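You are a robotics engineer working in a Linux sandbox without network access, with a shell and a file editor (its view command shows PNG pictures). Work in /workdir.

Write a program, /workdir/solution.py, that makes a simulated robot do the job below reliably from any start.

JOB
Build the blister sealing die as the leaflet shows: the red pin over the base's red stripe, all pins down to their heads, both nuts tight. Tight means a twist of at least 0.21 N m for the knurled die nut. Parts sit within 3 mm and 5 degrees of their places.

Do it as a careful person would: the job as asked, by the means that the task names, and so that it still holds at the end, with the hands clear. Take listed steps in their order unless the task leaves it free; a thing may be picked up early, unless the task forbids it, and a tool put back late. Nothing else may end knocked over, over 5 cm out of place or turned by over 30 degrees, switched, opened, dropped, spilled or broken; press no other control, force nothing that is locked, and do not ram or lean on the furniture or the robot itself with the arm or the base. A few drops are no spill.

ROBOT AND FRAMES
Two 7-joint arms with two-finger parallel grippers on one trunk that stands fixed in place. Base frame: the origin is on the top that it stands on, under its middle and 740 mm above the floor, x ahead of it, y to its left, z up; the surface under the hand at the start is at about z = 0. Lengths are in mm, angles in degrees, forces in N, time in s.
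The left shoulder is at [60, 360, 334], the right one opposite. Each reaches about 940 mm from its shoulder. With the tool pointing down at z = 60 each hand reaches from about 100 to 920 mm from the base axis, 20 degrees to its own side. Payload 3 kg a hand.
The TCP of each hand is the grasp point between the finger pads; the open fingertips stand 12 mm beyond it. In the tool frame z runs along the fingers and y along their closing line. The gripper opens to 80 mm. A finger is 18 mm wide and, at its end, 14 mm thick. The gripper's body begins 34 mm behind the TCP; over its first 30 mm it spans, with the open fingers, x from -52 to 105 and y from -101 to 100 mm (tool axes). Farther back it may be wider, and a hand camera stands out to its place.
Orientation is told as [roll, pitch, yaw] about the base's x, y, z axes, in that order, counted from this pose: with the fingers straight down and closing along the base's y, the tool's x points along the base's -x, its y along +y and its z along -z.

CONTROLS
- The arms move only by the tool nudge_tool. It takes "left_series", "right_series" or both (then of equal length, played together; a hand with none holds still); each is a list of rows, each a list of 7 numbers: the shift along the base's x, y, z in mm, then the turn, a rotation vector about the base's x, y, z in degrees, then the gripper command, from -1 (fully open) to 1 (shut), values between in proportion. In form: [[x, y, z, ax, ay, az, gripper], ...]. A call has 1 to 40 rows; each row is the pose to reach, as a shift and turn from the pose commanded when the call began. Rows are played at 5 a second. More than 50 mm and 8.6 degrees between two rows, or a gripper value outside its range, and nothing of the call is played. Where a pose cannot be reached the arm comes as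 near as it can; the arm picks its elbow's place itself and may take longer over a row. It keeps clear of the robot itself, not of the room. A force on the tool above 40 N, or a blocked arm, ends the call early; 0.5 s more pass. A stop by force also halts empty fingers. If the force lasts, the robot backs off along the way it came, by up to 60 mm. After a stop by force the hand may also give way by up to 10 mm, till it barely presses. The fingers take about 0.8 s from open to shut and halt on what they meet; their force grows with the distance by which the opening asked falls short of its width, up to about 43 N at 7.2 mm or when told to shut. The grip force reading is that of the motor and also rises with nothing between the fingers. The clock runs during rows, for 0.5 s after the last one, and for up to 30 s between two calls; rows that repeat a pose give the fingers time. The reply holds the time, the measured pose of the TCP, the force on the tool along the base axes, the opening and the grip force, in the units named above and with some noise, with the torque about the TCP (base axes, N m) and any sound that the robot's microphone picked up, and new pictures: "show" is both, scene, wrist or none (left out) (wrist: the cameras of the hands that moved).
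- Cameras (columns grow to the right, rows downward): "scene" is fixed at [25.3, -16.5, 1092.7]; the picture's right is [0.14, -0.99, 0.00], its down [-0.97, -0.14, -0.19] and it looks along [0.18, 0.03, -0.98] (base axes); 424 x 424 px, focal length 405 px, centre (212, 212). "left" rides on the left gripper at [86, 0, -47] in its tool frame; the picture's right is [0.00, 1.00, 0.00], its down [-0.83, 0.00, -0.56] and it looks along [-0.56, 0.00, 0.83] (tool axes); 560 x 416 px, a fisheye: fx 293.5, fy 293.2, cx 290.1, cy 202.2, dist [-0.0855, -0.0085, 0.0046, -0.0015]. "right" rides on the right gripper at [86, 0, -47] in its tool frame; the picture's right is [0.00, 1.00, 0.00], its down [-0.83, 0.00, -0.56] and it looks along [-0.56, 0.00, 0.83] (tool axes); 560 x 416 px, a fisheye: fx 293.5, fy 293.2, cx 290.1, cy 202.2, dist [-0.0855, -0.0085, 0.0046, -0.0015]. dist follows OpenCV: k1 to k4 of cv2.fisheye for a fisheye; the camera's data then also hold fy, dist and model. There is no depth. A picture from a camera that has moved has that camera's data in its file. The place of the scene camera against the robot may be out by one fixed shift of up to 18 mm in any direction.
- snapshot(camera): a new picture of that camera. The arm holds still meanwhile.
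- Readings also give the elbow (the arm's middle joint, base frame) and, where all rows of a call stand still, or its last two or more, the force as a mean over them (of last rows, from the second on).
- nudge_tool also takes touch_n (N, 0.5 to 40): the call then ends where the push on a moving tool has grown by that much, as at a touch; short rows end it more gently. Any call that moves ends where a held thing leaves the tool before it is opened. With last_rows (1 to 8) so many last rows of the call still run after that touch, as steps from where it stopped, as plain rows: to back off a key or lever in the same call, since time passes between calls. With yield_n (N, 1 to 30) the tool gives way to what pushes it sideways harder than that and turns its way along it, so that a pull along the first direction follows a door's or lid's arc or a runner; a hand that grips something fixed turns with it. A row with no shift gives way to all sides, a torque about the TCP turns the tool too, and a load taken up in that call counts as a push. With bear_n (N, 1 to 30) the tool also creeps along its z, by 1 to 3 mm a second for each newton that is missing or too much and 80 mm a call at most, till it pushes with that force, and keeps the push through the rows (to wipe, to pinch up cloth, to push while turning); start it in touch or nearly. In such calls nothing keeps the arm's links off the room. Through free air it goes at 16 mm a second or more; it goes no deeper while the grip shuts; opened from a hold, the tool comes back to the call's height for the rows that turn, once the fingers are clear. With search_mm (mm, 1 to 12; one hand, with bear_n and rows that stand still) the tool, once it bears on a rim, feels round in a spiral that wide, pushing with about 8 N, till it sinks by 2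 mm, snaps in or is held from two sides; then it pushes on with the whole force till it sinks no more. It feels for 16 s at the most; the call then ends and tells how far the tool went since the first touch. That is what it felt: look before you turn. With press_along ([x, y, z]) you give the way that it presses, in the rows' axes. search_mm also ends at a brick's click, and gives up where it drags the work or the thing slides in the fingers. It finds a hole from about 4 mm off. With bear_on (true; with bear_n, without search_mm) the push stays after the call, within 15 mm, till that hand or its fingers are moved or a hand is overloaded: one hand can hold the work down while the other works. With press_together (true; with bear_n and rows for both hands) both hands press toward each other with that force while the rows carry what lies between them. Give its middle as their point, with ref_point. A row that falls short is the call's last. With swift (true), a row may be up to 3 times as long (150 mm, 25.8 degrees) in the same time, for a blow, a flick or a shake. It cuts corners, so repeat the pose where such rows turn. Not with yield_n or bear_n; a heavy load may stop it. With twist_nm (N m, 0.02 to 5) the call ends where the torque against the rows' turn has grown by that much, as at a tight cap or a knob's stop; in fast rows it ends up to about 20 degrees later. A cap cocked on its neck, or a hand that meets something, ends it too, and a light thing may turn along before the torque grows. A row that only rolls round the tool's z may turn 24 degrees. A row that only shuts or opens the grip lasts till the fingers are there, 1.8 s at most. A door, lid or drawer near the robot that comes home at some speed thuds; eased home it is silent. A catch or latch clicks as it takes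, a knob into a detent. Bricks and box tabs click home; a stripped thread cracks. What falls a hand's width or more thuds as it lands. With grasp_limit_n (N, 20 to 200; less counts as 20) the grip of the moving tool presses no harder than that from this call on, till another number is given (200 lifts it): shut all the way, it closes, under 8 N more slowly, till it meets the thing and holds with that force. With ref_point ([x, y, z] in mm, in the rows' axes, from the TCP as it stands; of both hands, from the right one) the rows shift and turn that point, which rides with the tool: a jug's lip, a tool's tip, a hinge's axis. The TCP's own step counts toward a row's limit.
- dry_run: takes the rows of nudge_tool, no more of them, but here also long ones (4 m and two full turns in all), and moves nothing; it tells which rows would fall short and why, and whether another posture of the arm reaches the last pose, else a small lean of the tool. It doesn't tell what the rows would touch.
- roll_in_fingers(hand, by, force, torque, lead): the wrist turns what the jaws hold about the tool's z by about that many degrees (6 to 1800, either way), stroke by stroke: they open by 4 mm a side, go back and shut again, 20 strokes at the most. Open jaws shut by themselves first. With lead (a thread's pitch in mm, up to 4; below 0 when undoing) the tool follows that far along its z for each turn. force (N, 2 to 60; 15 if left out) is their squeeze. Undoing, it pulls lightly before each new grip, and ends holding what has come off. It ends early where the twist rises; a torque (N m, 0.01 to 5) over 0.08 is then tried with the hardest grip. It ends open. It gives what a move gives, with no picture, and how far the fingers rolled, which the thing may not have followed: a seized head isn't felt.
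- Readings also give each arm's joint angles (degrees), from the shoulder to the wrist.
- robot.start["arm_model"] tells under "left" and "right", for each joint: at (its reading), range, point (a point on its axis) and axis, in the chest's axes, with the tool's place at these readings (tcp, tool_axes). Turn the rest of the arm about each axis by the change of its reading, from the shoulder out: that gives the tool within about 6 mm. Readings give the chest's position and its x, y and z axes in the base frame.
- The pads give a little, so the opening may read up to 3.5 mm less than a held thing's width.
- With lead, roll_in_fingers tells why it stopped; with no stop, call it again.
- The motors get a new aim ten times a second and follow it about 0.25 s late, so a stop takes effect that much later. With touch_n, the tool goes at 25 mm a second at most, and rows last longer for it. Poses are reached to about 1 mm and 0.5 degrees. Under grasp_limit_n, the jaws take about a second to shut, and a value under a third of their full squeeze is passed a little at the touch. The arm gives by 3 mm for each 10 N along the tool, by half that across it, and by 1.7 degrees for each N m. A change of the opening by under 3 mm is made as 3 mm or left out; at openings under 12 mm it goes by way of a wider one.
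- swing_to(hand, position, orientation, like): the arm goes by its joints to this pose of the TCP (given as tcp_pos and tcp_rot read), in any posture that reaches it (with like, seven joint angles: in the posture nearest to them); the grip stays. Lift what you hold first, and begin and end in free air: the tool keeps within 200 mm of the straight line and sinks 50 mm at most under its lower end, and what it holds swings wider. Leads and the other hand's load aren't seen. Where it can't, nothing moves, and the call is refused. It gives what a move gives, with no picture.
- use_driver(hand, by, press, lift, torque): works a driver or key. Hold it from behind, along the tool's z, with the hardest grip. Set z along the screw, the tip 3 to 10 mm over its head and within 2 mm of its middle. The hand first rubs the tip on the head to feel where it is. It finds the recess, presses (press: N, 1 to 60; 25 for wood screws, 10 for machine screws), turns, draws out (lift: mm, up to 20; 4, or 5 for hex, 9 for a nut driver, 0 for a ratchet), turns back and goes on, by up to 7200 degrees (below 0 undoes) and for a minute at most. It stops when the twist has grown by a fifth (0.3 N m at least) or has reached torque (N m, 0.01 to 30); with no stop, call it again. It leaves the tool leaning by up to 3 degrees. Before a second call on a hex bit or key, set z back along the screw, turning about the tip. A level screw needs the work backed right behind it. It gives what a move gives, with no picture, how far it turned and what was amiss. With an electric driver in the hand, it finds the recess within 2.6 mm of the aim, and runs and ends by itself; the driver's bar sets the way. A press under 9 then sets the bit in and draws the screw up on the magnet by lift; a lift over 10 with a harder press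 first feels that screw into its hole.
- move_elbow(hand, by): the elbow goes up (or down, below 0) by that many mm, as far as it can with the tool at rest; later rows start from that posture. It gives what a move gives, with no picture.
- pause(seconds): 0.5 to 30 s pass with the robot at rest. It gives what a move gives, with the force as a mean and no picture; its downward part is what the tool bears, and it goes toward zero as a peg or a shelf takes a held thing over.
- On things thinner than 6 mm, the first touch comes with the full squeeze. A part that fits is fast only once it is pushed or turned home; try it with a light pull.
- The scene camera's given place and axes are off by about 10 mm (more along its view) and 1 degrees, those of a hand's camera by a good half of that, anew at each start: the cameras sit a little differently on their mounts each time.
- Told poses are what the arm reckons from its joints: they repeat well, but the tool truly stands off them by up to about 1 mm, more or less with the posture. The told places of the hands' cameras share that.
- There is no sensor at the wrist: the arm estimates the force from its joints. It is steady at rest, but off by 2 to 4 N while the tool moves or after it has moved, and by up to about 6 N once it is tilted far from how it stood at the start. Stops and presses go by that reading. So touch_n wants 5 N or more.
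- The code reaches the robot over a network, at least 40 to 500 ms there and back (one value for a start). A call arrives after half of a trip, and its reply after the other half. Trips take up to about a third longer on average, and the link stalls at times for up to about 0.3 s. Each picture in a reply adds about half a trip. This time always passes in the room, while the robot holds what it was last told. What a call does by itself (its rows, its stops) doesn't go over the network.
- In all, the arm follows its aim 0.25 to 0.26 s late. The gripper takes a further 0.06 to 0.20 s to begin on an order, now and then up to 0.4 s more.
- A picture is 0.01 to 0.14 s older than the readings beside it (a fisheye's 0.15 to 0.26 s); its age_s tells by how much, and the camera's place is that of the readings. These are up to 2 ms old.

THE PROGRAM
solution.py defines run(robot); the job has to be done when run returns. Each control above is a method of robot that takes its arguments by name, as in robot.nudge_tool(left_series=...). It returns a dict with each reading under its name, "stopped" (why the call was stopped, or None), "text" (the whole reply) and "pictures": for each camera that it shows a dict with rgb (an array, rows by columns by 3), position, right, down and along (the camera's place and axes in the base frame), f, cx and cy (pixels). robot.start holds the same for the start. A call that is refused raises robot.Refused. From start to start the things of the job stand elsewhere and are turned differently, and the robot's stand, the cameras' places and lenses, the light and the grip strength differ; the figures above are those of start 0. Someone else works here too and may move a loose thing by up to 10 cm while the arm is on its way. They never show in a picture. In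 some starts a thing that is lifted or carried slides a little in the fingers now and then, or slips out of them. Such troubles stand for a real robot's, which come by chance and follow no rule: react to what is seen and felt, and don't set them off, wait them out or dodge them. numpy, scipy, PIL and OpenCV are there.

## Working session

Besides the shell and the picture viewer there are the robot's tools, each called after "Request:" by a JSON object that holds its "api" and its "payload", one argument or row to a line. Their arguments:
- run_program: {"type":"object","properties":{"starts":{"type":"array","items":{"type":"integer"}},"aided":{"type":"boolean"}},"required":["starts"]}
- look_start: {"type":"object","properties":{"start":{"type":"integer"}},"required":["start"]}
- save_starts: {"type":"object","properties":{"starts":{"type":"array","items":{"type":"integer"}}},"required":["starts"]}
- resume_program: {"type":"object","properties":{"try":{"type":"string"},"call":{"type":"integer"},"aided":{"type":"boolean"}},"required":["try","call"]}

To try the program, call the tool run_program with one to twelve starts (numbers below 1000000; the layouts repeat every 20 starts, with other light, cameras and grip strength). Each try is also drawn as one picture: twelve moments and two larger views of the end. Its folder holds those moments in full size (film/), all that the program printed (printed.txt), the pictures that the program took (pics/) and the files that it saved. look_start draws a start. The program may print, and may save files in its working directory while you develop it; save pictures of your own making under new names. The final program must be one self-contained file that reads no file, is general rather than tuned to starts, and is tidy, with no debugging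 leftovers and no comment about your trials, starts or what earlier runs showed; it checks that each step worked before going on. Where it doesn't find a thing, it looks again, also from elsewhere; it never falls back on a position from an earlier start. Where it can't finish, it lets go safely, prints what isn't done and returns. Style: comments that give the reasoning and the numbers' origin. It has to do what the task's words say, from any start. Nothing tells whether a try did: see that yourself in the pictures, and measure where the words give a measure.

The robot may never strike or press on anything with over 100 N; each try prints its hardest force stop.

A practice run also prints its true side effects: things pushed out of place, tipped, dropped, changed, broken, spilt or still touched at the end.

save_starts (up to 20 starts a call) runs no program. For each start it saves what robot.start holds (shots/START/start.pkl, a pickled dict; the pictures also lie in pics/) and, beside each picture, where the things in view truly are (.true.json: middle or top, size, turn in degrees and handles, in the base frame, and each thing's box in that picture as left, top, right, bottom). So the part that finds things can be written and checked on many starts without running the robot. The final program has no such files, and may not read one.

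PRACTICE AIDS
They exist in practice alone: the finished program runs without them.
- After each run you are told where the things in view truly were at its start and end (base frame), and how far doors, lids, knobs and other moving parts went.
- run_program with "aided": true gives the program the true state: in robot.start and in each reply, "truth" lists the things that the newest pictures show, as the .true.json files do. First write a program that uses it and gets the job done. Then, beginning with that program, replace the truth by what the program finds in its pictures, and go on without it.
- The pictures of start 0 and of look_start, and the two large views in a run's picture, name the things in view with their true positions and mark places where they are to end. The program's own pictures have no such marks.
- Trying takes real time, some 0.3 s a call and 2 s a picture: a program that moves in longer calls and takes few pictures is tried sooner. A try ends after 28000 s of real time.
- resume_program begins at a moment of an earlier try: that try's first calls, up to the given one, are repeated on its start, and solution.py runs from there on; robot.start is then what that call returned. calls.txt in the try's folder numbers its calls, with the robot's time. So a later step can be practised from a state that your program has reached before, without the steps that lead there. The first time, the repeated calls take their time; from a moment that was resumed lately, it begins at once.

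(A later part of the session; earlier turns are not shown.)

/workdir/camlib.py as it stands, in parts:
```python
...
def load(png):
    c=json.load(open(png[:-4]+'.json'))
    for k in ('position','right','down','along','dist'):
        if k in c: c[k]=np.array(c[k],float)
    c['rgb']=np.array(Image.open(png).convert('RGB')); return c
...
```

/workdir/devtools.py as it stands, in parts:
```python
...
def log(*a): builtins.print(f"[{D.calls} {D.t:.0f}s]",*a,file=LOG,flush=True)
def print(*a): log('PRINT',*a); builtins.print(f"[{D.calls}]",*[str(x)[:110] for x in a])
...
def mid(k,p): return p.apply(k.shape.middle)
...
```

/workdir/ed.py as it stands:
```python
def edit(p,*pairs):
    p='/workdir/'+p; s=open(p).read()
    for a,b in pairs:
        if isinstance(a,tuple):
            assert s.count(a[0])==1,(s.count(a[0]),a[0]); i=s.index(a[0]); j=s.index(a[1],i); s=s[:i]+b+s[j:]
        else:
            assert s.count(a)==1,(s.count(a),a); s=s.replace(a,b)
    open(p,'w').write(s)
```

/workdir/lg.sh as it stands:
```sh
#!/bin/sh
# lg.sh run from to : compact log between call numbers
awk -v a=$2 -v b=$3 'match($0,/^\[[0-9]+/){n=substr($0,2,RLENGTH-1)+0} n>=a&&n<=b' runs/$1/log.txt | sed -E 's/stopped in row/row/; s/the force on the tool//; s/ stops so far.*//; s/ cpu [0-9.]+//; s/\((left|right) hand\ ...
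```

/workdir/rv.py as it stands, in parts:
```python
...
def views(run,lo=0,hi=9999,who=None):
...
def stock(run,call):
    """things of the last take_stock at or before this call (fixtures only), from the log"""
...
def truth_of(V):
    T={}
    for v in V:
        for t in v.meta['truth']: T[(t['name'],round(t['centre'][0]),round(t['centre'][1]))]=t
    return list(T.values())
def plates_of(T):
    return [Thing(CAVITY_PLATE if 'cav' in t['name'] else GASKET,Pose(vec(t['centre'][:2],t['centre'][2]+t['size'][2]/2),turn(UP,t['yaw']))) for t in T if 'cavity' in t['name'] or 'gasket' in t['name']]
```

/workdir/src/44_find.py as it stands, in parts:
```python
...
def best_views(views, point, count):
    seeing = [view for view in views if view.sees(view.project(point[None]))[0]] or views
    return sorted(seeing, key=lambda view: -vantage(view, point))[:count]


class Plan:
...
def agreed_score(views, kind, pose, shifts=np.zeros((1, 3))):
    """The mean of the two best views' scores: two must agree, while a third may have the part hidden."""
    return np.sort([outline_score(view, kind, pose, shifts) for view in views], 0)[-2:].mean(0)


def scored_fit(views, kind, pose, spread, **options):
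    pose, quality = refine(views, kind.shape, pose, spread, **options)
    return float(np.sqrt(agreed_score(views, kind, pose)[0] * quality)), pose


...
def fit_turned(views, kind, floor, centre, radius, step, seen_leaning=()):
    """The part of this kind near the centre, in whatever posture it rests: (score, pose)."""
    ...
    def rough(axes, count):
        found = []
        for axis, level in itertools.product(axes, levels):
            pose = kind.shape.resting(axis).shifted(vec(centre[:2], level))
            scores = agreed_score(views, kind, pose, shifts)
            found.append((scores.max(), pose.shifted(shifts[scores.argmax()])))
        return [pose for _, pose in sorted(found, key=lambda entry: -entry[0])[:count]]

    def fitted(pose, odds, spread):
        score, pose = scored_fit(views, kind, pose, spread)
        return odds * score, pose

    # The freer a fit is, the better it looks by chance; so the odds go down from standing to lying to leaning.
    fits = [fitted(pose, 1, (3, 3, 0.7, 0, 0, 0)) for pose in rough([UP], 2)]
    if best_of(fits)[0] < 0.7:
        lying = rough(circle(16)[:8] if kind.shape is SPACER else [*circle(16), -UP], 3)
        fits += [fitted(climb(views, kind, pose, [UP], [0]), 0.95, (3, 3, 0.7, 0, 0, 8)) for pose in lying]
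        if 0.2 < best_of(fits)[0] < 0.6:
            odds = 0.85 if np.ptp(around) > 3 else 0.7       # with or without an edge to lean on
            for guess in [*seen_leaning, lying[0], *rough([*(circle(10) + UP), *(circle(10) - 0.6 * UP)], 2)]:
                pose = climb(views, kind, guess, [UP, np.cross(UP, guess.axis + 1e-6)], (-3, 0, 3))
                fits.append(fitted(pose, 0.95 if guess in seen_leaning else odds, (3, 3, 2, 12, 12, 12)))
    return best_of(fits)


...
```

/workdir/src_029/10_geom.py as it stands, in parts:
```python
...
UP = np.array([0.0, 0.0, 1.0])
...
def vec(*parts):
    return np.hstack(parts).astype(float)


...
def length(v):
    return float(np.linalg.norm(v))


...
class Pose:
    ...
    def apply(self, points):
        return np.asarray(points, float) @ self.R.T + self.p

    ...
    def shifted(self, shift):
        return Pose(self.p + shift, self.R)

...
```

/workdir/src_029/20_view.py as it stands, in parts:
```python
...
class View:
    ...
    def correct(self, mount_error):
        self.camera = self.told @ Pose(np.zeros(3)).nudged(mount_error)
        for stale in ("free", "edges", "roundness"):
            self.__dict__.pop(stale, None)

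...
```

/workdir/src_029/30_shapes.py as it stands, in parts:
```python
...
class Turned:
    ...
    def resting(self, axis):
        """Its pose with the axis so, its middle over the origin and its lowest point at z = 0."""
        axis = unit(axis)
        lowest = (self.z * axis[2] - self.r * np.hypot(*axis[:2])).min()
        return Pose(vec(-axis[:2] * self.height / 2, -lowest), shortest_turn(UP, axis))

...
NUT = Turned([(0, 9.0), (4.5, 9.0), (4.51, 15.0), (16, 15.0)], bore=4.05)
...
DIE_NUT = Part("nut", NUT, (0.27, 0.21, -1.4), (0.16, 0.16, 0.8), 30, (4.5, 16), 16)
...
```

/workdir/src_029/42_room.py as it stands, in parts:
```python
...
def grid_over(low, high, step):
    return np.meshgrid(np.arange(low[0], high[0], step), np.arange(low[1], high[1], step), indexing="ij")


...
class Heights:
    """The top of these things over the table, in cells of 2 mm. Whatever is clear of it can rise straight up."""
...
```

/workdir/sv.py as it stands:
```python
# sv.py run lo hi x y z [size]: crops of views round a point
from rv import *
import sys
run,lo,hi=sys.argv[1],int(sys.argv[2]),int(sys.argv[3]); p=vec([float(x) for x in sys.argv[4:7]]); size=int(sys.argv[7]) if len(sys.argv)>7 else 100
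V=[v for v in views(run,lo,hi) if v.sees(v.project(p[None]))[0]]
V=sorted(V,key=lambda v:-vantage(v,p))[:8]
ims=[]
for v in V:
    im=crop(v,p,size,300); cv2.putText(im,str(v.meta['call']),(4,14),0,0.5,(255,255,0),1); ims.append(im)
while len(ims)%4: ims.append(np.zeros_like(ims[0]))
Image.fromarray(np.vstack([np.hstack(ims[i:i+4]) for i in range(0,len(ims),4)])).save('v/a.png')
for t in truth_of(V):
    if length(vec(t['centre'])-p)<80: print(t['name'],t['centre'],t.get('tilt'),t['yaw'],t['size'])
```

```bash
cd /workdir && ./lg.sh 030_start55 641 670 200; ulimit -v 3000000; timeout 100 python sv.py 030_start45 734 831 515 367 8 110
```

```text
[641] within_reach PLAN nut at [327.3 -243.3 16.8] tilt 180.0 az -119 yaw -47.6 -> left cost 3.3+2.1 grasp [327.3 -243.3 17.1] rpy [0. -30. -180.] place [476. 327.9 18.1] rpy [3.4 47.9 -87. ] short 0.
[642] l 3 [327.7 -243.1 62.6] [0.2 -30.1 179.9] F [1.7 -1.3 0.7] w 41.6 
[643] l 1 {'grasp_limit_n': 200} [327.8 -243.3 62.3] [0.2 -29.9 179.9] F [1.9 -1.1 0.9] w 41.6 
[644] l 1 [327.2 -243.7 49.5] [0.3 -29.9 179.9] F [1.9 -0.8 1.3] w 41.6 
[645] l 8 {'touch_n': 7} [326.9 -243. 17.5] [0.2 -29.9 179.9] F [1.2 -1.3 1.4] w 41.6 
[646] l 1 {'grasp_limit_n': 20} [327. -243. 17.4] [0.2 -29.8 179.8] F [1.1 -1.5 1.5] w 29.4 
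[647] l 3 [327.3 -243.2 37.4] [0.2 -29.9 179.9] F [1.1 -2.5 -1.6] w 29.4 
[648] l 3 [327.4 -242.8 97.9] [0.2 -29.8 179.9] F [1.7 -1.4 -0.9] w 29.4 
[649] l 20 [537.8 147.9 291.8] [2.4 26.4 -113.2] F [0.1 -1.5 0.5] w 29.4 
[650] l 10 [476.2 327.6 82.7] [3.7 48.3 -86.9] F [0.2 -0.9 -0.1] w 29.4 
[651] l 2 [476.3 327.4 37.3] [3.6 48.2 -86.9] F [-0.1 -0.4 0.7] w 29.4 
[653] fit_held nut change [0.8 0. -0.8] 0.5deg; world [476.3 328.3 39.1] tilt 101.4 az 90 yaw 11.1 truth [476. 337. 37.] tilt 102 yaw -4.0 ERR [0.3 -0.9 0.5]
[654] l 1 [475.7 327.5 28.8] [3.7 47.7 -86.8] F [-1.1 -0.5 0.1] w 29.4 
[655] l 2 [476.1 327.7 22.2] [3.8 47.7 -86.8] F [-1.5 -0.8 0.8] w 29.4 
[656] l 3 {'touch_n': 6} [476.2 327.3 17.3] [3.7 47.8 -86.8] F [-1.7 -0.3 5.1] w 29.4 
[656] lower nut ok=True over seat [0.2 -0.3 0.6]
[657] l 1 {'grasp_limit_n': 200} [476.2 327.2 17.3] [3.7 47.7 -86.9] F [-1. 0. 2.] w 42.4 
[658] l 3 [475.5 327.9 36. ] [3.7 47.7 -86.9] F [-0.9 -1.3 -0.4] w 42.4 
[659] l 1 [475.2 328.4 61.1] [3.7 47.7 -86.9] F [-1.7 -0.9 0.2] w 42.4 
[659] STATE next_action
[660] within_reach PLAN nut at [476. 328.2 18. ] tilt 102.0 az 90 yaw 11.7 -> left cost 1.3+1.5 grasp [476. 338.2 17.1] rpy [0. -30. -90.] place [476. 335.9 13.7] rpy [0. 43. -120.3] short 1.6 REST
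[661] l 1 [475. 328.1 82. ] [3.7 47.7 -86.9] F [-0.7 -1.1 0. ] w 80.1 
[662] l 16 [476.2 338. 133. ] [0.3 -29.7 -89.9] F [1.5 -2.1 -1.8] w 80.1 
[665] l 2 [475.9 338. 80.2] [0.1 -29.9 -89.9] F [0.7 -0.9 1.4] w 80.1 
[666] l 1 [476. 338.1 62.1] [0.1 -29.8 -89.9] F [0.3 -1.6 0.6] w 80.1 
[669] within_reach PLAN nut at [483.2 301.4 1.1] tilt 1.6 yaw -4.2 -> left cost 0.0+0.1 grasp [483.3 301.7 17.1] rpy [0. 0. -60.] place [248.5 -248.5 79.7] rpy [0. 1. -41.1] short 0.0 
[670] l 1 [475.1 337.7 80. ] [0.1 -29.8 -89.8] F [0.1 -1.2 -0.5] w 80.1 
knurled die nut [521.0, 371.0, 8.0] 180 120.0 [29.0, 29.0, 16.0]
```

View /workdir/v/a.png

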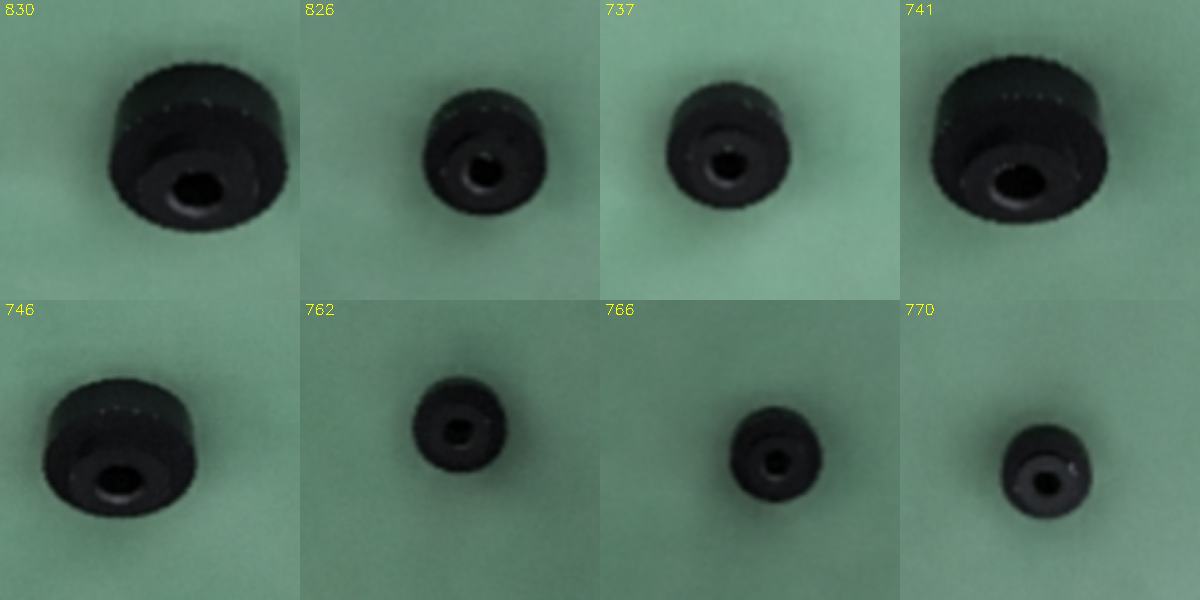

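```bash
cd /workdir && ./lg.sh 030_start59 797 1000 200 | grep -v -E "^\[[0-9]+\] +(l|r|swing) " | grep -v -E "dry|find_turned|STATE" | head -40; python - <<'EOF'
import pickle
for run,lo,hi in (('030_start55',645,680),('030_start59',716,900)):
    f=open(f'/workdir/runs/{run}/views.pkl','rb')
    while True:
        try: m=pickle.load(f)
        except EOFError: break
        if lo<=m['call']<=hi: print(run,m['call'],[(t['centre'],t.get('tilt')) for t in m['truth'] if 'nut' in t['name'] and t['centre'][2]<60])
EOF
```

```text
[797] within_reach PLAN nut at [567.8 -529.4 14.8] tilt 90.0 az -90 yaw 0.2 -> right cost 0.7+2.3 grasp [567.9 -539.6 15.1] rpy [-0. -10. 90.2] place [478.7 388.4 13.5] rpy [-0. 51. -150.] short 1.4 R
[805] within_reach PLAN nut at [567.5 -528.7 14.5] tilt 90.0 az -89 yaw 0.5 -> right cost -0.2+2.2 grasp [567.6 -539. 15.1] rpy [0. -10. 90.5] place [478.5 388.3 13.6] rpy [0. 51. -150.] short 1.2 RES
[818] fit_held nut change [0.7 0. 0.4] 0.4deg; world [475.4 386.2 24.6] tilt 28.4 az 30 yaw 119.7 truth [479. 388. 32.] tilt 29 yaw -87.0 ERR [-0.3 0.1 -0.4]
[821] lower nut ok=True over seat [0.2 0.8 1.5]
[830] within_reach PLAN nut at [474.6 386.1 4.4] tilt 29.0 az 30 yaw 120.0 -> left cost 1.7+0.2 grasp [478.9 388.5 18.4] rpy [0. 20. 29.9] place [300.1 -195.4 78.3] rpy [0. -9. -29.2] short 0.0 
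[838] within_reach PLAN nut at [471.9 383. 0.8] tilt 0.0 yaw 0.0 -> left cost 0.0+0.1 grasp [471.9 383. 16.8] rpy [0. 0. -45.] place [302.2 -196.6 79.7] rpy [0. 0. -29.1] short 0.0 
[847] within_reach PLAN nut at [472.3 382.5 0.2] tilt 0.0 yaw 0.0 -> left cost -0.6+0.1 grasp [472.3 382.5 16.2] rpy [0. 0. -45.] place [302.2 -196.6 79.7] rpy [0. 0. -29.1] short 0.0 
[859] fit_held nut change [-0.2 0.4 -0.2] 0.3deg; world [302.7 -196.1 86.6] tilt 0.5 yaw 15.7 truth [302. -196. 94.] tilt 1 yaw -65.0 ERR [0.6 0. 0.6]
[864] lower nut ok=True over seat [-4.6 -1.4 -0.6]
[869] fit_seated nut n=1 0.79 off [-2. -0.3 7.1] tilt 0.1 truth [300. -198. 70.] tilt 0 yaw 151.0 ERR [0.2 1.2 0.8]
[890] fit_seated brass pin n=5 0.47 off [0.4 0.2 0.5] tilt 0.6 truth [344. -119. 55.] tilt 0 yaw 105.0 ERR [1.3 1.4 1.2]
[890] fit_seated brass pin n=5 0.50 off [0.7 0.5 0.3] tilt 0.7 truth [345. -39. 55.] tilt 0 yaw -169.0 ERR [-0.3 1.4 1. ]
[890] fit_seated brass pin n=5 0.65 off [0.9 -0.6 0.7] tilt 0.3 truth [257. -80. 55.] tilt 0 yaw -89.0 ERR [0.3 0.2 1.3]
[890] fit_seated red pin n=5 0.69 off [1. 0.2 0.6] tilt 0.1 truth [301. -151. 55.] tilt 0 yaw -66.0 ERR [1.5 0.7 1.3]
[893] PRINT The die is built and both nuts are tight.
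[893] END MB 291
030_start55 653 [([476.0, 337.0, 37.0], 102)]
030_start55 664 [([484.0, 304.0, 8.0], 0)]
030_start55 668 [([484.0, 304.0, 8.0], 0)]
030_start55 673 [([484.0, 304.0, 8.0], 0)]
030_start55 677 [([484.0, 304.0, 8.0], 0)]
030_start59 716 [([567.0, -541.0, 37.0], 102)]
030_start59 727 [([568.0, -538.0, 15.0], 90)]
030_start59 731 [([568.0, -538.0, 15.0], 90)]
030_start59 736 [([568.0, -538.0, 15.0], 90)]
030_start59 740 [([568.0, -538.0, 15.0], 90)]
030_start59 744 [([568.0, -538.0, 15.0], 90)]
030_start59 749 [([568.0, -538.0, 15.0], 90)]
030_start59 753 [([568.0, -538.0, 15.0], 90)]
030_start59 757 [([568.0, -538.0, 15.0], 90)]
030_start59 761 [([568.0, -538.0, 15.0], 90)]
030_start59 765 [([568.0, -538.0, 15.0], 90)]
030_start59 769 [([568.0, -538.0, 15.0], 90)]
030_start59 773 [([568.0, -538.0, 15.0], 90)]
030_start59 777 [([568.0, -538.0, 15.0], 90)]
030_start59 785 [([568.0, -538.0, 15.0], 90)]
030_start59 789 [([568.0, -538.0, 15.0], 90)]
030_start59 793 [([568.0, -538.0, 15.0], 90)]
030_start59 800 [([568.0, -538.0, 15.0], 90)]
030_start59 804 [([568.0, -538.0, 15.0], 90)]
030_start59 818 [([479.0, 388.0, 32.0], 29)]
030_start59 833 [([471.0, 382.0, 8.0], 0)]
030_start59 837 [([471.0, 382.0, 8.0], 0)]
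030_start59 842 [([471.0, 382.0, 8.0], 0)]
030_start59 846 [([471.0, 382.0, 8.0], 0)]
030_start59 859 []
030_start59 869 []
030_start59 874 []
030_start59 878 []
030_start59 882 []
030_start59 886 []
030_start59 890 []
```

```bash
cd /workdir && cat > t14.py <<'EOF'
# upright vs upside-down fits of nuts in close views
from rv import *
import sys
def metas(run):
    f=open(f'/workdir/runs/{run}/views.pkl','rb'); M=[]
    while True:
        try: M.append(pickle.load(f))
        except EOFError: return M
def pairs(pattern):
  for d in sorted(glob.glob('runs/'+pattern)):
    run=os.path.basename(d)
    if not os.path.exists(d+'/views.pkl'): continue
    M=metas(run)
    for a,b in zip(M,M[1:]):
        if 'close_views' in a['who'] and 'close_views' in b['who'] and 3<=b['call']-a['call']<=5 and b['p'][2]<a['p'][2]-20:
            for t in b['truth']:
                if 'nut' in t['name'] and length((vec(t['centre'])-b['p'])[:2])<12: yield run,a['call'],b['call'],t
if __name__=='__main__':
  for run,lo,hi,t in pairs(sys.argv[1]):
    V=views(run,lo,hi); c=vec(t['centre']); level=c[2]-8
    if 5<t['tilt']<175: continue
    x,y=grid_over((-6,-6),(6.1,6.1),1.5); shifts=np.column_stack([x.ravel(),y.ravel(),0*x.ravel()]); out=[]
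    for axis,dl in ((UP,0),(-UP,0),(UP,-4),(-UP,4)):
        pose=NUT.resting(axis).shifted(vec(c[:2],level+dl)); s=agreed_score(V,DIE_NUT,pose,shifts)
        sc,p=scored_fit(V,DIE_NUT,pose.shifted(shifts[s.argmax()]),(3,3,0.7,0,0,0))
        out.append(f"{sc:.2f}/{mid(DIE_NUT,p)[2]-level-8:+.1f}" if 0 else f"{sc:.2f}/{p.apply(NUT.middle)[2]-level-8:+.1f}")
    print(run[:3]+run[9:],lo,t['tilt'],int(level),'  '.join(out),flush=True)
EOF
ulimit -v 3000000; timeout 500 python t14.py '030*' & timeout 500 python t14.py '029*' > /tmp/o2; wait; cat /tmp/o2
```

```text
03040 396 0 4 0.83/-0.4  0.37/+1.7  0.81/-1.5  0.43/+3.8
03040 428 0 4 0.86/-0.0  0.44/+2.9  0.86/-0.9  0.45/+4.2
03040 798 0 0 0.85/+0.3  0.33/+1.0  0.84/-0.9  0.41/+4.5
03044 480 0 4 0.81/+0.0  0.36/+0.0  0.80/-0.4  0.43/+4.5
03044 650 0 0 0.75/-0.6  0.38/+2.6  0.74/-1.4  0.39/+3.7
03044 729 0 0 0.73/+0.7  0.29/-0.4  0.68/-0.7  0.37/+4.9
03044 807 0 0 0.74/-0.6  0.36/+2.8  0.74/-1.3  0.37/+3.7
03044 839 0 4 0.80/-0.2  0.34/-0.2  0.78/-1.0  0.40/+4.2
03044 920 0 4 0.88/-0.3  0.43/+3.2  0.86/-1.1  0.45/+4.1
03045 365 0 4 0.78/-0.3  0.32/-0.2  0.77/-1.1  0.39/+3.9
03045 442 0 4 0.86/-0.5  0.41/+2.5  0.82/-1.8  0.45/+3.9
03045 527 180 55 0.47/-0.0  0.55/-0.3  0.57/-5.0  0.53/+0.5
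03045 534 180 55 0.35/+0.3  0.47/+0.6  0.39/-4.3  0.30/+4.4
03045 611 180 55 0.38/-0.1  0.57/-1.5  0.57/-5.9  0.50/+1.8
03045 622 180 55 0.30/-0.4  0.48/+0.6  0.39/-4.4  0.41/+2.1
03045 826 180 0 0.64/-3.2  0.63/-0.3  0.71/-4.7  0.63/+0.6
03047 323 0 4 0.74/+1.4  0.30/+1.2  0.65/-0.4  0.38/+5.1
03047 353 0 4 0.80/+0.4  0.32/+1.2  0.78/-0.5  0.42/+4.7
03047 608 0 0 0.84/+0.5  0.31/-0.1  0.81/-0.4  0.47/+4.8
03052 567 0 4 0.83/-0.8  0.40/+2.3  0.83/-1.6  0.42/+3.6
03052 602 0 4 0.87/-0.8  0.42/+2.3  0.87/-1.6  0.43/+3.5
03054 542 0 4 0.89/-0.4  0.40/+2.5  0.88/-1.2  0.44/+3.9
03054 574 0 4 0.86/-0.7  0.45/+2.9  0.86/-1.4  0.45/+3.7
03054 606 0 0 0.88/-0.1  0.43/+3.1  0.85/-1.0  0.44/+4.3
03054 864 0 0 0.88/-0.0  0.45/+3.4  0.87/-0.8  0.46/+4.4
03055 335 0 4 0.84/+0.3  0.34/-0.0  0.80/-0.6  0.47/+4.7
03055 367 0 4 0.88/+0.3  0.36/+0.2  0.87/-0.3  0.47/+4.8
03055 523 0 4 0.83/-0.1  0.33/-0.5  0.81/-0.9  0.45/+4.5
03055 554 0 0 0.84/+0.3  0.36/+2.9  0.82/-0.7  0.42/+4.7
03055 636 180 0 0.38/+0.2  0.46/+0.7  0.47/-3.6  0.45/+1.6
03055 673 0 0 0.86/+0.9  0.36/+0.0  0.81/-0.4  0.45/+5.1
03055 754 0 0 0.81/+1.0  0.38/+2.8  0.76/-0.4  0.45/+5.0
03058 337 0 4 0.78/+1.5  0.33/-0.1  0.64/-0.8  0.41/+5.4
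03058 370 0 4 0.80/+1.6  0.31/-0.2  0.66/-0.8  0.38/+5.6
03058 448 0 0 0.83/+0.6  0.31/-0.3  0.81/-0.1  0.45/+5.0
03058 706 0 0 0.87/+0.7  0.47/+4.4  0.85/+0.0  0.48/+5.0
03059 330 0 4 0.84/-0.8  0.43/+2.3  0.85/-1.7  0.44/+3.5
03059 494 180 0 0.38/-0.2  0.56/-1.2  0.61/-5.6  0.47/+1.5
03059 577 180 0 0.35/-0.1  0.58/-1.0  0.57/-5.3  0.52/+0.5
03059 833 0 0 0.87/+0.8  0.40/+0.1  0.76/-1.8  0.46/+4.9
03059 842 0 0 0.82/+0.2  0.36/+2.6  0.76/-1.0  0.43/+4.7
03061 456 0 4 0.81/+0.8  0.38/+3.6  0.81/-0.0  0.44/+5.3
03061 491 0 4 0.80/+0.7  0.31/-0.1  0.76/-0.2  0.42/+4.9
03061 772 0 0 0.87/+1.0  0.40/+3.9  0.80/-0.2  0.45/+5.4
03061 852 0 0 0.85/+1.1  0.35/+2.5  0.77/-0.2  0.45/+5.5
02942 426 0 4 0.79/+0.5  0.28/+0.0  0.76/-0.3  0.40/+4.8
02942 457 0 4 0.82/+1.1  0.30/+0.8  0.76/+0.3  0.40/+5.4
02943 414 0 4 0.75/+2.1  0.29/+1.5  0.51/-2.7  0.42/+6.4
02943 447 0 4 0.86/+0.0  0.32/+0.0  0.85/-0.8  0.42/+4.4
02943 528 180 0 0.61/-3.4  0.66/-0.5  0.66/-5.0  0.65/+0.3
02943 602 180 0 0.49/-0.1  0.67/-1.0  0.65/-5.4  0.63/+0.1
02943 676 180 0 0.60/-3.6  0.70/-0.5  0.66/-4.9  0.68/+0.4
02943 808 180 0 0.59/-3.2  0.67/-0.3  0.65/-4.9  0.65/+0.7
02943 882 180 0 0.58/-3.2  0.67/-0.8  0.66/-5.2  0.66/+0.2
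02943 956 180 0 0.58/-3.0  0.65/-0.8  0.65/-5.2  0.64/+0.3
02943 1031 180 0 0.60/-3.4  0.66/-0.6  0.66/-5.1  0.64/+0.3
02943 1105 180 0 0.46/+0.2  0.67/-0.7  0.65/-5.1  0.64/+0.4
02946 324 0 4 0.84/+0.9  0.29/+0.8  0.81/+0.2  0.42/+5.2
02946 357 0 4 0.75/-0.1  0.37/+2.2  0.72/-1.6  0.39/+4.3
02948 329 0 4 0.85/+0.1  0.35/+0.1  0.84/-0.5  0.43/+4.4
02948 373 0 4 0.83/-0.5  0.34/-0.6  0.82/-1.2  0.43/+4.0
02948 487 0 0 0.83/+0.9  0.29/+0.4  0.81/+0.3  0.48/+5.2
02949 381 0 4 0.75/+0.4  0.38/+2.9  0.70/-0.5  0.45/+4.9
02949 415 0 4 0.87/+0.1  0.32/-0.0  0.85/-0.8  0.42/+4.3
02950 456 0 4 0.82/-0.2  0.43/+3.5  0.83/-0.8  0.44/+4.2
02950 488 0 4 0.83/-0.1  0.38/+2.6  0.79/-1.0  0.43/+4.2
02950 520 0 0 0.86/+1.1  0.37/+3.8  0.84/+0.6  0.46/+5.3
02951 325 0 4 0.86/+0.1  0.37/+2.0  0.81/-1.3  0.42/+4.3
02951 357 0 4 0.88/+0.1  0.38/+2.5  0.85/-1.0  0.43/+4.3
02951 388 0 0 0.82/+0.3  0.25/+1.0  0.80/-0.1  0.40/+4.8
02953 329 0 4 0.88/-0.4  0.43/+2.9  0.88/-1.1  0.44/+3.9
02953 361 0 4 0.88/-0.5  0.42/+2.5  0.85/-1.3  0.45/+3.8
02953 392 0 0 0.90/+0.9  0.33/+1.7  0.87/+0.1  0.45/+5.2
02956 327 0 4 0.78/+0.0  0.36/+1.9  0.77/-0.6  0.42/+4.4
02956 360 0 4 0.81/-0.6  0.38/+2.6  0.81/-1.3  0.42/+3.6
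02957 321 0 4 0.82/+0.7  0.32/+1.2  0.80/+0.1  0.46/+5.2
02957 355 0 4 0.80/-0.6  0.39/+1.4  0.80/-2.2  0.41/+3.6
```

```bash
cd /workdir && cat > t15.py <<'EOF'
from t14 import *
import dev
# all close pairs with nuts that are not upright, through fit_turned
for run,lo,hi,t in [('030_start59',727,731,dict(centre=[568,-538,15],tilt=90))]+[p for p in pairs('0[23]*') if 5<p[3]['tilt']<175]:
    V=views(run,lo,hi); c=vec(t['centre'])
    floor=Heights(stock(run,lo)[:4]+plates_of(truth_of(V)))
    s,p=fit_turned(V,DIE_NUT,floor,c+[2,-3,0],24,1.5)
    print(run,lo,t['tilt'],c,f"{s:.2f} tilt {p.tilt:.0f} err",p.apply(NUT.middle)-c,[round(float(agreed_score([v],DIE_NUT,p)[0]),2) for v in V],flush=True)
EOF
ulimit -v 3000000; timeout 500 python t15.py; timeout 100 python sv.py 030_start59 727 805 568 -538 15 120
```

```text
030_start59 727 90 [ 568. -538.   15.] 0.43 tilt 90 err [-0.28  1.62 -0.46] [0.29, 0.22]
030_start44 559 90 [ 287. -204.   15.] 0.48 tilt 90 err [-0.15 -0.48 -0.23] [0.41, 0.43]
030_start44 573 90 [ 287. -204.   15.] 0.52 tilt 90 err [ 1.11 -0.3  -0.06] [0.4, 0.47]
030_start59 727 90 [ 568. -538.   15.] 0.43 tilt 90 err [-0.28  1.62 -0.46] [0.29, 0.22]
030_start59 800 90 [ 568. -538.   15.] 0.40 tilt 90 err [-0.39  1.29 -0.49] [0.25, 0.18]
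knurled die nut [568.0, -538.0, 15.0] 90 -180.0 [29.0, 29.0, 16.0]
```

View /workdir/v/a.png

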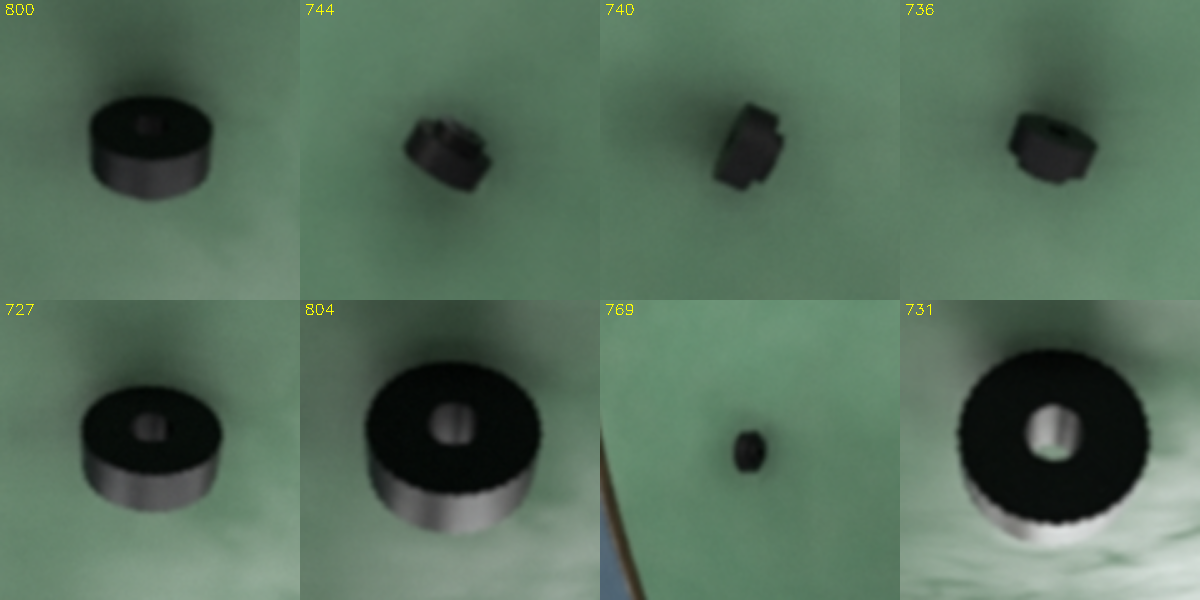

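```bash
cd /workdir && cat > t16.py <<'EOF'
from t14 import *
# ratio inverted/upright in far views
def ratio(V,c,level):
    x,y=grid_over((-6,-6),(6.1,6.1),2.0); shifts=np.column_stack([x.ravel(),y.ravel(),0*x.ravel()]); out=[]
    for axis in (UP,-UP):
        pose=NUT.resting(axis).shifted(vec(c[:2],level)); s=agreed_score(V,DIE_NUT,pose,shifts)
        out.append(scored_fit(V,DIE_NUT,pose.shifted(shifts[s.argmax()]),(3,3,0.7,0,0,0))[0])
    return out
for d in sorted(glob.glob('runs/'+sys.argv[1])):
    run=os.path.basename(d); txt=open(d+'/log.txt').read(); prev=0; res=[]
    for n in [int(m) for m in re.findall(r'\[(\d+) \d+s\] take_stock',txt)][:5]:
        V=[v for v in views(run,max(n-62,0),n)]
        if n<150:
            for v in V:
                last=[u for u in V if u.meta['hand']==v.meta['hand']][-1]
            M=[m for m in metas(run) if m['call']>n]
            for v in V:
                mm=[m for m in M if m['hand']==v.meta['hand']]
                if mm: v.correct(mm[0]['mount'])
        for t in truth_of(V):
            if 'nut' in t['name'] and t['centre'][2]<20 and t['tilt'] in (0,180):
                c=vec(t['centre']); a,b=ratio(best_views(V,c,3),c,c[2]-8)
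                res.append(f"{'INV ' if t['tilt'] else ''}{a:.2f}/{b:.2f}={b/a:.2f}")
        del V
    print(run,' '.join(res),flush=True)
EOF
ulimit -v 3000000; timeout 500 python t16.py '030*' & timeout 500 python t16.py '029*' > /tmp/o2; wait; cat /tmp/o2
```

```text
030_start40 0.86/0.51=0.59 0.83/0.53=0.64 0.87/0.51=0.58 0.88/0.50=0.57 0.90/0.45=0.50 0.88/0.41=0.47
030_start44 0.84/0.50=0.59 0.88/0.55=0.63 0.86/0.52=0.60 0.90/0.55=0.61 0.84/0.41=0.49 0.89/0.50=0.57 0.86/0.51=0.60 0.73/0.37=0.51 0.88/0.52=0.60
030_start45 0.81/0.48=0.60 0.72/0.46=0.64 0.78/0.44=0.57 0.78/0.42=0.54 0.76/0.49=0.65 0.66/0.47=0.71
030_start47 0.81/0.45=0.56 0.80/0.46=0.57
030_start52 0.79/0.46=0.59 0.87/0.50=0.58 0.78/0.44=0.56 0.80/0.46=0.58 0.81/0.48=0.59 0.77/0.51=0.66
030_start54 0.82/0.47=0.57 0.76/0.52=0.68 0.82/0.51=0.62 0.76/0.48=0.63 0.79/0.49=0.62 0.75/0.53=0.71
030_start55 0.82/0.50=0.61 0.80/0.50=0.63 0.88/0.49=0.56 0.88/0.49=0.56 INV 0.64/0.63=0.98 0.88/0.53=0.60
030_start58 0.67/0.46=0.68 0.68/0.49=0.72 0.82/0.45=0.55
030_start59 0.78/0.51=0.65 0.80/0.54=0.67 INV 0.64/0.69=1.08 0.79/0.52=0.66 INV 0.62/0.63=1.02 0.82/0.46=0.56
030_start61 0.87/0.50=0.57 0.87/0.52=0.59 0.87/0.49=0.56 0.87/0.50=0.58 0.87/0.46=0.53
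029_start42 0.82/0.50=0.61 0.86/0.53=0.61 0.86/0.54=0.63 0.90/0.51=0.57
029_start43 0.86/0.47=0.54 0.80/0.48=0.60 0.86/0.53=0.61 0.86/0.50=0.58 INV 0.71/0.70=0.98 INV 0.65/0.70=1.09 INV 0.62/0.69=1.11
029_start46 0.76/0.45=0.59 0.73/0.47=0.65
029_start48 0.90/0.49=0.54 0.86/0.53=0.62 0.88/0.47=0.53
029_start49 0.81/0.47=0.57 0.84/0.49=0.59 0.82/0.44=0.53 0.84/0.49=0.58
029_start50 0.54/0.36=0.68 0.53/0.40=0.74
029_start51 0.91/0.51=0.56 0.91/0.58=0.64
029_start53 0.87/0.48=0.55 0.82/0.53=0.65
029_start56 0.81/0.52=0.63 0.88/0.53=0.60
029_start57 0.71/0.48=0.67 0.75/0.45=0.60
```

```bash
cd /workdir && python - <<'EOF'
from ed import edit
edit('src/44_find.py',("""    fits = [fitted(pose, 1, (3, 3, 0.7, 0, 0, 0)) for pose in rough([UP], 2)]
""","""    fits = [fitted(pose, 1, (3, 3, 0.7, 0, 0, 0)) for pose in rough([UP], 2)]
    if kind is DIE_NUT:     # on top, its collar is black on black, which costs an upside-down nut a fifth of its score
        fits += [fitted(pose, 1.25, (3, 3, 0.7, 0, 0, 0)) for pose in rough([-UP], 1)]
"""))
EOF
cat > t15.py <<'EOF'
from t14 import *
import dev
# all close pairs with nuts, through fit_turned
n=0
for run,lo,hi,t in pairs(sys.argv[1]):
    V=views(run,lo,hi); c=vec(t['centre'])
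    floor=Heights(stock(run,lo)[:4]+plates_of(truth_of(V)))
    s,p=fit_turned(V,DIE_NUT,floor,c+[2,-3,0],24,1.5); n+=1
    if t['tilt'] or p.tilt>5: print(run,lo,t['tilt'],c,f"{s:.2f} tilt {p.tilt:.0f} err",p.apply(NUT.middle)-c,flush=True)
print(n)
EOF
ulimit -v 3000000; timeout 500 python t15.py '030*' & timeout 500 python t15.py '029*' > /tmp/o2; wait; cat /tmp/o2; ./lg.sh 030_start40 655 712 230 | grep -v -E "dry|find_turned|STATE"
```

```text
030_start44 559 90 [ 287. -204.   15.] 0.48 tilt 90 err [-0.15 -0.48 -0.23]
030_start44 573 90 [ 287. -204.   15.] 0.52 tilt 90 err [ 1.11 -0.3  -0.06]
030_start45 527 180 [ 237. -118.   63.] 0.69 tilt 180 err [ 1.58  0.22 -0.22]
030_start45 534 180 [ 237. -118.   63.] 0.59 tilt 180 err [1.77 0.55 0.65]
030_start45 611 180 [277. -82.  63.] 0.72 tilt 180 err [ 0.69  0.44 -1.34]
030_start45 622 180 [277. -82.  63.] 0.60 tilt 180 err [ 1.21 -0.15  0.61]
030_start45 826 180 [521. 371.   8.] 0.79 tilt 180 err [ 1.52  0.15 -0.34]
030_start55 636 180 [ 328. -242.    8.] 0.57 tilt 180 err [-0.87 -1.33  0.7 ]
030_start59 494 180 [ 448. -189.    8.] 0.70 tilt 180 err [ 0.84  1.23 -1.19]
030_start59 577 180 [ 453. -191.    8.] 0.72 tilt 180 err [ 0.66  0.49 -0.95]
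030_start59 727 90 [ 568. -538.   15.] 0.43 tilt 90 err [-0.28  1.62 -0.46]
030_start59 800 90 [ 568. -538.   15.] 0.40 tilt 90 err [-0.39  1.29 -0.49]
49
029_start43 528 180 [442. -56.   8.] 0.82 tilt 180 err [ 0.93 -0.07 -0.54]
029_start43 602 180 [442. -56.   8.] 0.83 tilt 180 err [ 0.96  0.17 -1.04]
029_start43 676 180 [442. -56.   8.] 0.88 tilt 180 err [ 0.87 -0.06 -0.47]
029_start43 808 180 [442. -56.   8.] 0.84 tilt 180 err [ 0.74 -0.07 -0.33]
029_start43 882 180 [442. -56.   8.] 0.83 tilt 180 err [ 0.98 -0.05 -0.79]
029_start43 956 180 [442. -56.   8.] 0.81 tilt 180 err [ 0.98  0.05 -0.84]
029_start43 1031 180 [442. -56.   8.] 0.83 tilt 180 err [ 0.87  0.04 -0.63]
029_start43 1105 180 [442. -56.   8.] 0.83 tilt 180 err [ 0.87  0.18 -0.66]
32
[655] l 3 [300.3 -98. 97. ] [-0.1 0.1 -71.2] F [1. 1.7 -1.1] w 42.4 
[656] l 1 [300.4 -98.3 122.8] [-0.1 0.1 -71.2] F [0.5 1.6 -0.1] w 42.4 
[657] l 9 [299.8 -97.2 120.1] [0. 0.2 -107.1] F [2.1 1.5 0.8] w 42.4 
[659] fit_seated nut n=1 0.89 off [0.2 -1.3 4.6] tilt 0.7 truth [300. -98. 68.] tilt 0 yaw 160.0 ERR [0. -0.5 -0.1]
[660] l 1 [299.8 -97.1 113.4] [0. 0.2 -107. ] F [1.2 2. -0.1] w 42.4 
[661] l 1 [300.1 -97.7 98.9] [0. 0.2 -107. ] F [0.9 2.3 0. ] w 42.4 
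[662] l 6 {'touch_n': 7} [300. -97.8 77.1] [0. 0.2 -107. ] F [1.4 0.6 -0.8] w 42.4 
[663] roll_ l 0 {'by': -576.0, 'force': 15, 'torque': 1, 'lead': -1.25} [300. -98.2 78.7] [0.2 0.2 -70.9] F [1.2 2.7 0. ] w 44.8 fingers rolled: -576.0 | strokes: 5
[664] l 1 {'grasp_limit_n': 200} [300. -98.2 78.7] [0.2 0.2 -70.9] F [1.1 2.7 0. ] w 41.9 
[665] l 3 [300.2 -98.2 98.9] [0.2 0.2 -70.9] F [0.5 1.1 -0.6] w 41.9 
[666] l 1 [300.3 -98.1 123.9] [0.2 0.1 -71. ] F [1. 1.1 -0.8] w 41.9 
[667] l 9 [299.6 -96.7 122.3] [-0.2 0. -107.4] F [1.1 2.1 0.5] w 41.9 
[669] fit_seated nut n=1 0.88 off [0.5 -1. 7.2] tilt 0.4 truth [300. -98. 70.] tilt 0 yaw 16.0 ERR [0.3 -0.2 0.5]
[670] l 1 [299.8 -97. 116.6] [-0.2 0. -107.3] F [1.2 2. 0.6] w 41.9 
[671] l 1 [299.8 -96.9 101.3] [-0.2 0. -107.2] F [0.8 0.5 1.7] w 41.9 
[672] l 6 {'touch_n': 7} [299.6 -97.4 79.5] [-0.2 0. -107.3] F [1.7 2.3 0.1] w 41.9 
[673] roll_ l 0 {'by': -576.0, 'force': 15, 'torque': 1, 'lead': -1.25} [299.6 -98.5 85.5] [0. 0.2 72.5] F [0.4 2. -0.6] w 28.8 STOP it has come off its thread and is still held fingers rolled: -180.0 | strokes: 2
[674] l 1 {'grasp_limit_n': 20} [299.5 -98.5 85. ] [0. 0.2 72.5] F [0.4 1.9 -0.6] w 28.8 
[675] l 3 [300.1 -98.5 105.4] [0. 0.2 72.6] F [1.5 1.2 -0.1] w 28.8 
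[676] l 20 [492.7 89.7 129.9] [0.1 0.2 29.6] F [0.4 0.6 -0.2] w 9.0 STOP row 17 the held thing left the tool
[676] UNSCREW DONE False
[676] PRINT no loose nut is in sight
[678] l 5 [350.2 20.7 171.1] [-0.2 24.6 0. ] F [1.9 3. 1.6] w 79.7 
[682] l 14 [302.1 23.7 189.4] [-0.3 9.9 55.1] F [2.2 1.9 -0.4] w 79.7 
[686] l 12 [302.8 20.8 129.9] [0.1 0. 0. ] F [0.8 0.8 0.5] w 79.7 
[690] l 13 [302.3 17.7 189.8] [0.1 9.8 -55.2] F [0.4 1.4 -1.3] w 79.7 
[694] l 8 [297.1 -10.1 220.1] [0.1 20.2 -95. ] F [-0.7 1.7 0. ] w 79.7 
[696] fit_seated nut n=5 0.05 off [-0.8 1.9 -1.8] tilt 0.3 truth [300. 138. 63.] tilt 0 yaw 60.0 ERR [-1. -233.4 -1.5]
[696] fit_seated brass pin n=5 0.52 off [0.7 0.1 0.3] tilt 0.8 truth [344. -19. 55.] tilt 0 yaw -48.0 ERR [0.6 -0.1 0.6]
[696] fit_seated brass pin n=5 0.52 off [0.3 0.8 0.3] tilt 0.4 truth [344. 61. 55.] tilt 0 yaw -118.0 ERR [0.4 0.4 0.6]
[696] fit_seated brass pin n=5 0.67 off [0.5 0.7 0.5] tilt 0.5 truth [256. 21. 55.] tilt 0 yaw 48.0 ERR [0.5 0.7 0.9]
[696] fit_seated red pin n=5 0.71 off [0.5 0.6 0.5] tilt 0.6 truth [300. -51. 55.] tilt 0 yaw 81.0 ERR [0.4 0.5 0.8]
[698] l 15 [379.8 150.3 380. ] [-0.3 4.9 -0.1] F [1.3 1.5 -0.6] w 79.7 
[702] l 5 [319.8 230.4 319.4] [-0.3 28.1 -0.2] F [1.1 1.6 0.6] w 79.7 
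[706] l 15 [299.4 -140.4 320.1] [0. 28. -0.2] F [1.2 2.8 -0.4] w 79.7 
[709] l 20 [485.3 305.5 375.4] [0. 12.6 -0.1] F [1.6 1.1 1.5] w 79.7 
[710] l 16 [370.2 560. 419.7] [-0.3 0. 0. ] F [1.1 1.6 0.4] w 79.7 
[711] swing l 0 [370.3 560.2 419.6] [0. 0.1 -0.2] F [0.5 2.5 1. ] w 79.7 
```

```bash
cd /workdir && ./lg.sh 030_start54 385 399 230 | grep -v -E "find_turned|STATE"; echo; ./lg.sh 030_start52 345 363 230 | grep -v -E "find_turned|STATE"; echo; grep -n "STOP" runs/030_start55/log.txt | grep -v "touch_n" | cut -c1-330
```

```text
[386] within_reach PLAN brass pin at [519.1 239.7 6. ] tilt 90.0 az 179 yaw 28.0 -> left cost 3.7+2.7 grasp [492.8 240.1 17.3] rpy [0. 40. 179.1] place [250.1 -118.2 63.6] rpy [0. -50. -60.4] short 6.2 
[387] l 1 [492.7 240.6 62.1] [-0.1 39.8 179. ] F [0.2 0.2 -0.3] w 24.3 
[388] l 1 {'grasp_limit_n': 200} [492.7 240.6 62.1] [-0.1 39.8 179. ] F [0.3 0.2 -0.3] w 24.3 
[389] l 1 [492.9 240.5 48.7] [-0.1 39.8 179.1] F [1.4 -0.9 1. ] w 24.3 
[390] l 8 {'touch_n': 7} [493.3 240.7 16.8] [-0.1 39.8 179. ] F [0.6 0. 1. ] w 24.3 
[391] l 1 {'grasp_limit_n': 200} [493.3 240.7 16.9] [-0.1 39.8 179. ] F [0.9 0.2 1.3] w 11.0 
[392] l 3 [492.6 240.4 37.3] [-0.1 39.8 179. ] F [1.7 -1.3 2. ] w 11.0 
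[393] l 2 [492.4 240.5 81. ] [-0.1 39.7 179. ] F [0.2 0.1 -0.5] w 11.0 
[394] l 20 [276. 83.5 92.4] [0.1 -7.5 -117.6] F [1. 0. 0.] w 11.0 
[395] l 18 [249.1 -116.3 109. ] [0.2 -49.3 -62.3] F [-1.9 -0.6 -0.6] w 11.0 
[396] l 1 [248.9 -116.1 104.9] [0.1 -49.2 -62.2] F [0.8 -2.4 -1. ] w 11.0 left hand out of reach, approached as far as the arm can: row 1 (row 1: the arm would meet the robot's body; short by 4.0 mm and 0.0 degrees)
[397] l 3 [248.8 -116.1 105. ] [0.1 -49.1 -62.2] F [0.8 -2.5 -1. ] w 11.0 left hand out of reach, approached as far as the arm can: row 1 (row 1: the arm would meet the robot's body; short by 5.0 mm and 2.0 degrees)
[397] PRINT the left arm was held up: out of reach
[398] l 20 [440.2 96. 119.4] [-0.3 10.3 -118.2] F [0.8 0. 1.6] w 11.0 
[399] l 6 [564.7 180.4 109.7] [-0.2 27.8 -134.9] F [1.7 0. 1.5] w 11.0 

[345] l 20 [499.1 207.6 253.8] [-0.2 -5.7 -100.8] F [1. 0.2 0.3] w 79.8 
[346] l 15 [339.2 -70.9 129.2] [0. -10.1 -176.1] F [2.2 1.1 0.3] w 79.8 
[349] l 1 [339.1 -70.6 89.5] [0.1 -10.2 -176. ] F [0. 1.7 0.3] w 79.8 
[350] l 1 [339.8 -71. 59.6] [0.1 -10.1 -176. ] F [2.2 0.7 0.4] w 79.8 
[353] within_reach PLAN brass pin at [360.5 -56.2 6.2] tilt 90.0 az -144 yaw -54.2 -> left cost 2.1+0.7 grasp [339.3 -71.6 15.1] rpy [0. -10. -174.2] place [469.3 259. 14.9] rpy [7.6 -9.9 -136.3] short 2.3 REST
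[354] l 1 [339.6 -71.1 59.5] [0.1 -10.1 -173.8] F [1.4 -0.9 -0.9] w 35.8 
[355] l 1 {'grasp_limit_n': 200} [339.6 -71.1 59.5] [0.1 -10.1 -173.8] F [1.6 -1. -1. ] w 35.8 
[356] l 1 [339.5 -71.4 46.8] [0.1 -10.1 -173.8] F [0.9 1.4 0.1] w 35.8 
[357] l 8 {'touch_n': 7} [339.4 -71.3 14.8] [0.1 -10.1 -173.8] F [0.3 1.6 0.3] w 35.8 
[358] l 1 {'grasp_limit_n': 200} [339.4 -71.3 14.7] [0.1 -10.1 -174.2] F [0.8 1.5 -0.7] w 0.0 
[359] l 1 {'grasp_limit_n': 200} [339.4 -71.3 14.7] [0.1 -10.1 -174.2] F [0.8 1.5 -0.7] w 24.1 
[360] l 3 [339.2 -71.1 34.7] [0.1 -10.1 -174.2] F [0.9 0.5 -1. ] w 24.1 
[361] l 1 [338.6 -71.4 59.6] [0.1 -10.1 -174.1] F [2.4 -0.4 -1.6] w 24.1 
[361] PRINT the brass pin was not gripped
[363] l 2 [339. -71.3 90.2] [0.2 -10.1 -174.1] F [1.2 2.5 -1.5] w 80.0 
```

```bash
cd /workdir && ls runs/030_start55; grep -n -i -E "force|stop" runs/030_start55/calls.txt | head; grep -n -E " F \[ ?-?[0-9]{2}| F \[[^]]* -?[2-9][0-9]\.[0-9 ]" runs/030_start55/log.txt | cut -c1-300 | head; python - <<'EOF'
import pickle
for run,lo,hi in (('030_start52',330,380),):
    f=open(f'/workdir/runs/{run}/views.pkl','rb')
    while True:
        try: m=pickle.load(f)
        except EOFError: break
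        if lo<=m['call']<=hi: print(run,m['call'],[(t['centre'],t.get('tilt'),t['yaw']) for t in m['truth'] if 'brass' in t['name'] and t['centre'][2]<30 and abs(t['centre'][1]+60)<100])
EOF
```

```text
calls.txt
film
film.png
log.txt
pics
printed.txt
solution.py
state_next_action_104.pkl
state_next_action_138.pkl
state_next_action_168.pkl
state_next_action_205.pkl
state_next_action_234.pkl
state_next_action_262.pkl
state_next_action_295.pkl
state_next_action_327.pkl
state_next_action_362.pkl
state_next_action_443.pkl
state_next_action_516.pkl
state_next_action_545.pkl
state_next_action_628.pkl
state_next_action_659.pkl
state_next_action_747.pkl
state_next_action_75.pkl
state_next_action_781.pkl
state_recover_381.pkl
state_recover_454.pkl
state_recover_568.pkl
state_recover_685.pkl
views.pkl
030_start52 332 [([346.0, -66.0, 6.0], 90, 125.0)]
030_start52 336 [([346.0, -66.0, 6.0], 90, 125.0)]
030_start52 340 [([346.0, -66.0, 6.0], 90, 125.0)]
030_start52 348 [([346.0, -66.0, 6.0], 90, 125.0)]
030_start52 352 [([346.0, -66.0, 6.0], 90, 125.0)]
030_start52 366 [([329.0, -115.0, 6.0], 90, -72.0)]
030_start52 370 [([329.0, -115.0, 6.0], 90, -72.0)]
030_start52 374 [([329.0, -115.0, 6.0], 90, -72.0)]
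030_start52 378 [([329.0, -115.0, 6.0], 90, -72.0)]
```

```bash
cd /workdir
cp -r src src_031 && cat src/*.py > solution.py && python -m pyflakes solution.py; awk 'length>120{print FILENAME": "FNR}' solution.py; wc solution.py; grep -n -i -E "truth|open\(|pickle|start[0-9 ]|trial" solution.py; sed -n 18,26p solution.py
```

```text
  1997  12837 102091 solution.py
711:    start = view.project(places)
712:    slopes = np.array([view.project(places + step) - start for step in np.eye(3)])
1109:        """Poses that swing round the shoulder, within reach, from over start to over goal, 25 mm over all."""
1110:        a, b = self.polar(start, self.joints[6] if start is self.aim else self.MID_TWIST), self.polar(goal)
1161:        return self.poses(hand)[0].raised(STACK - THREAD_START if self.threaded else 0)
1170:THREAD_START = 51.0         # a nut drops 3 mm over the stud's plain end before the thread takes it
1171:FIRST_STROKE = -150.0       # clockwise, to start a nut
import cv2
import numpy as np
from scipy import ndimage
from scipy.spatial.transform import Rotation

# ------------------------------------------------------------------ geometry

UP = np.array([0.0, 0.0, 1.0])
TOOL_DOWN = np.diag([-1.0, 1.0, -1.0])     # the tool's axes at roll = pitch = yaw = 0
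python3.13: No module named pyflakes
```

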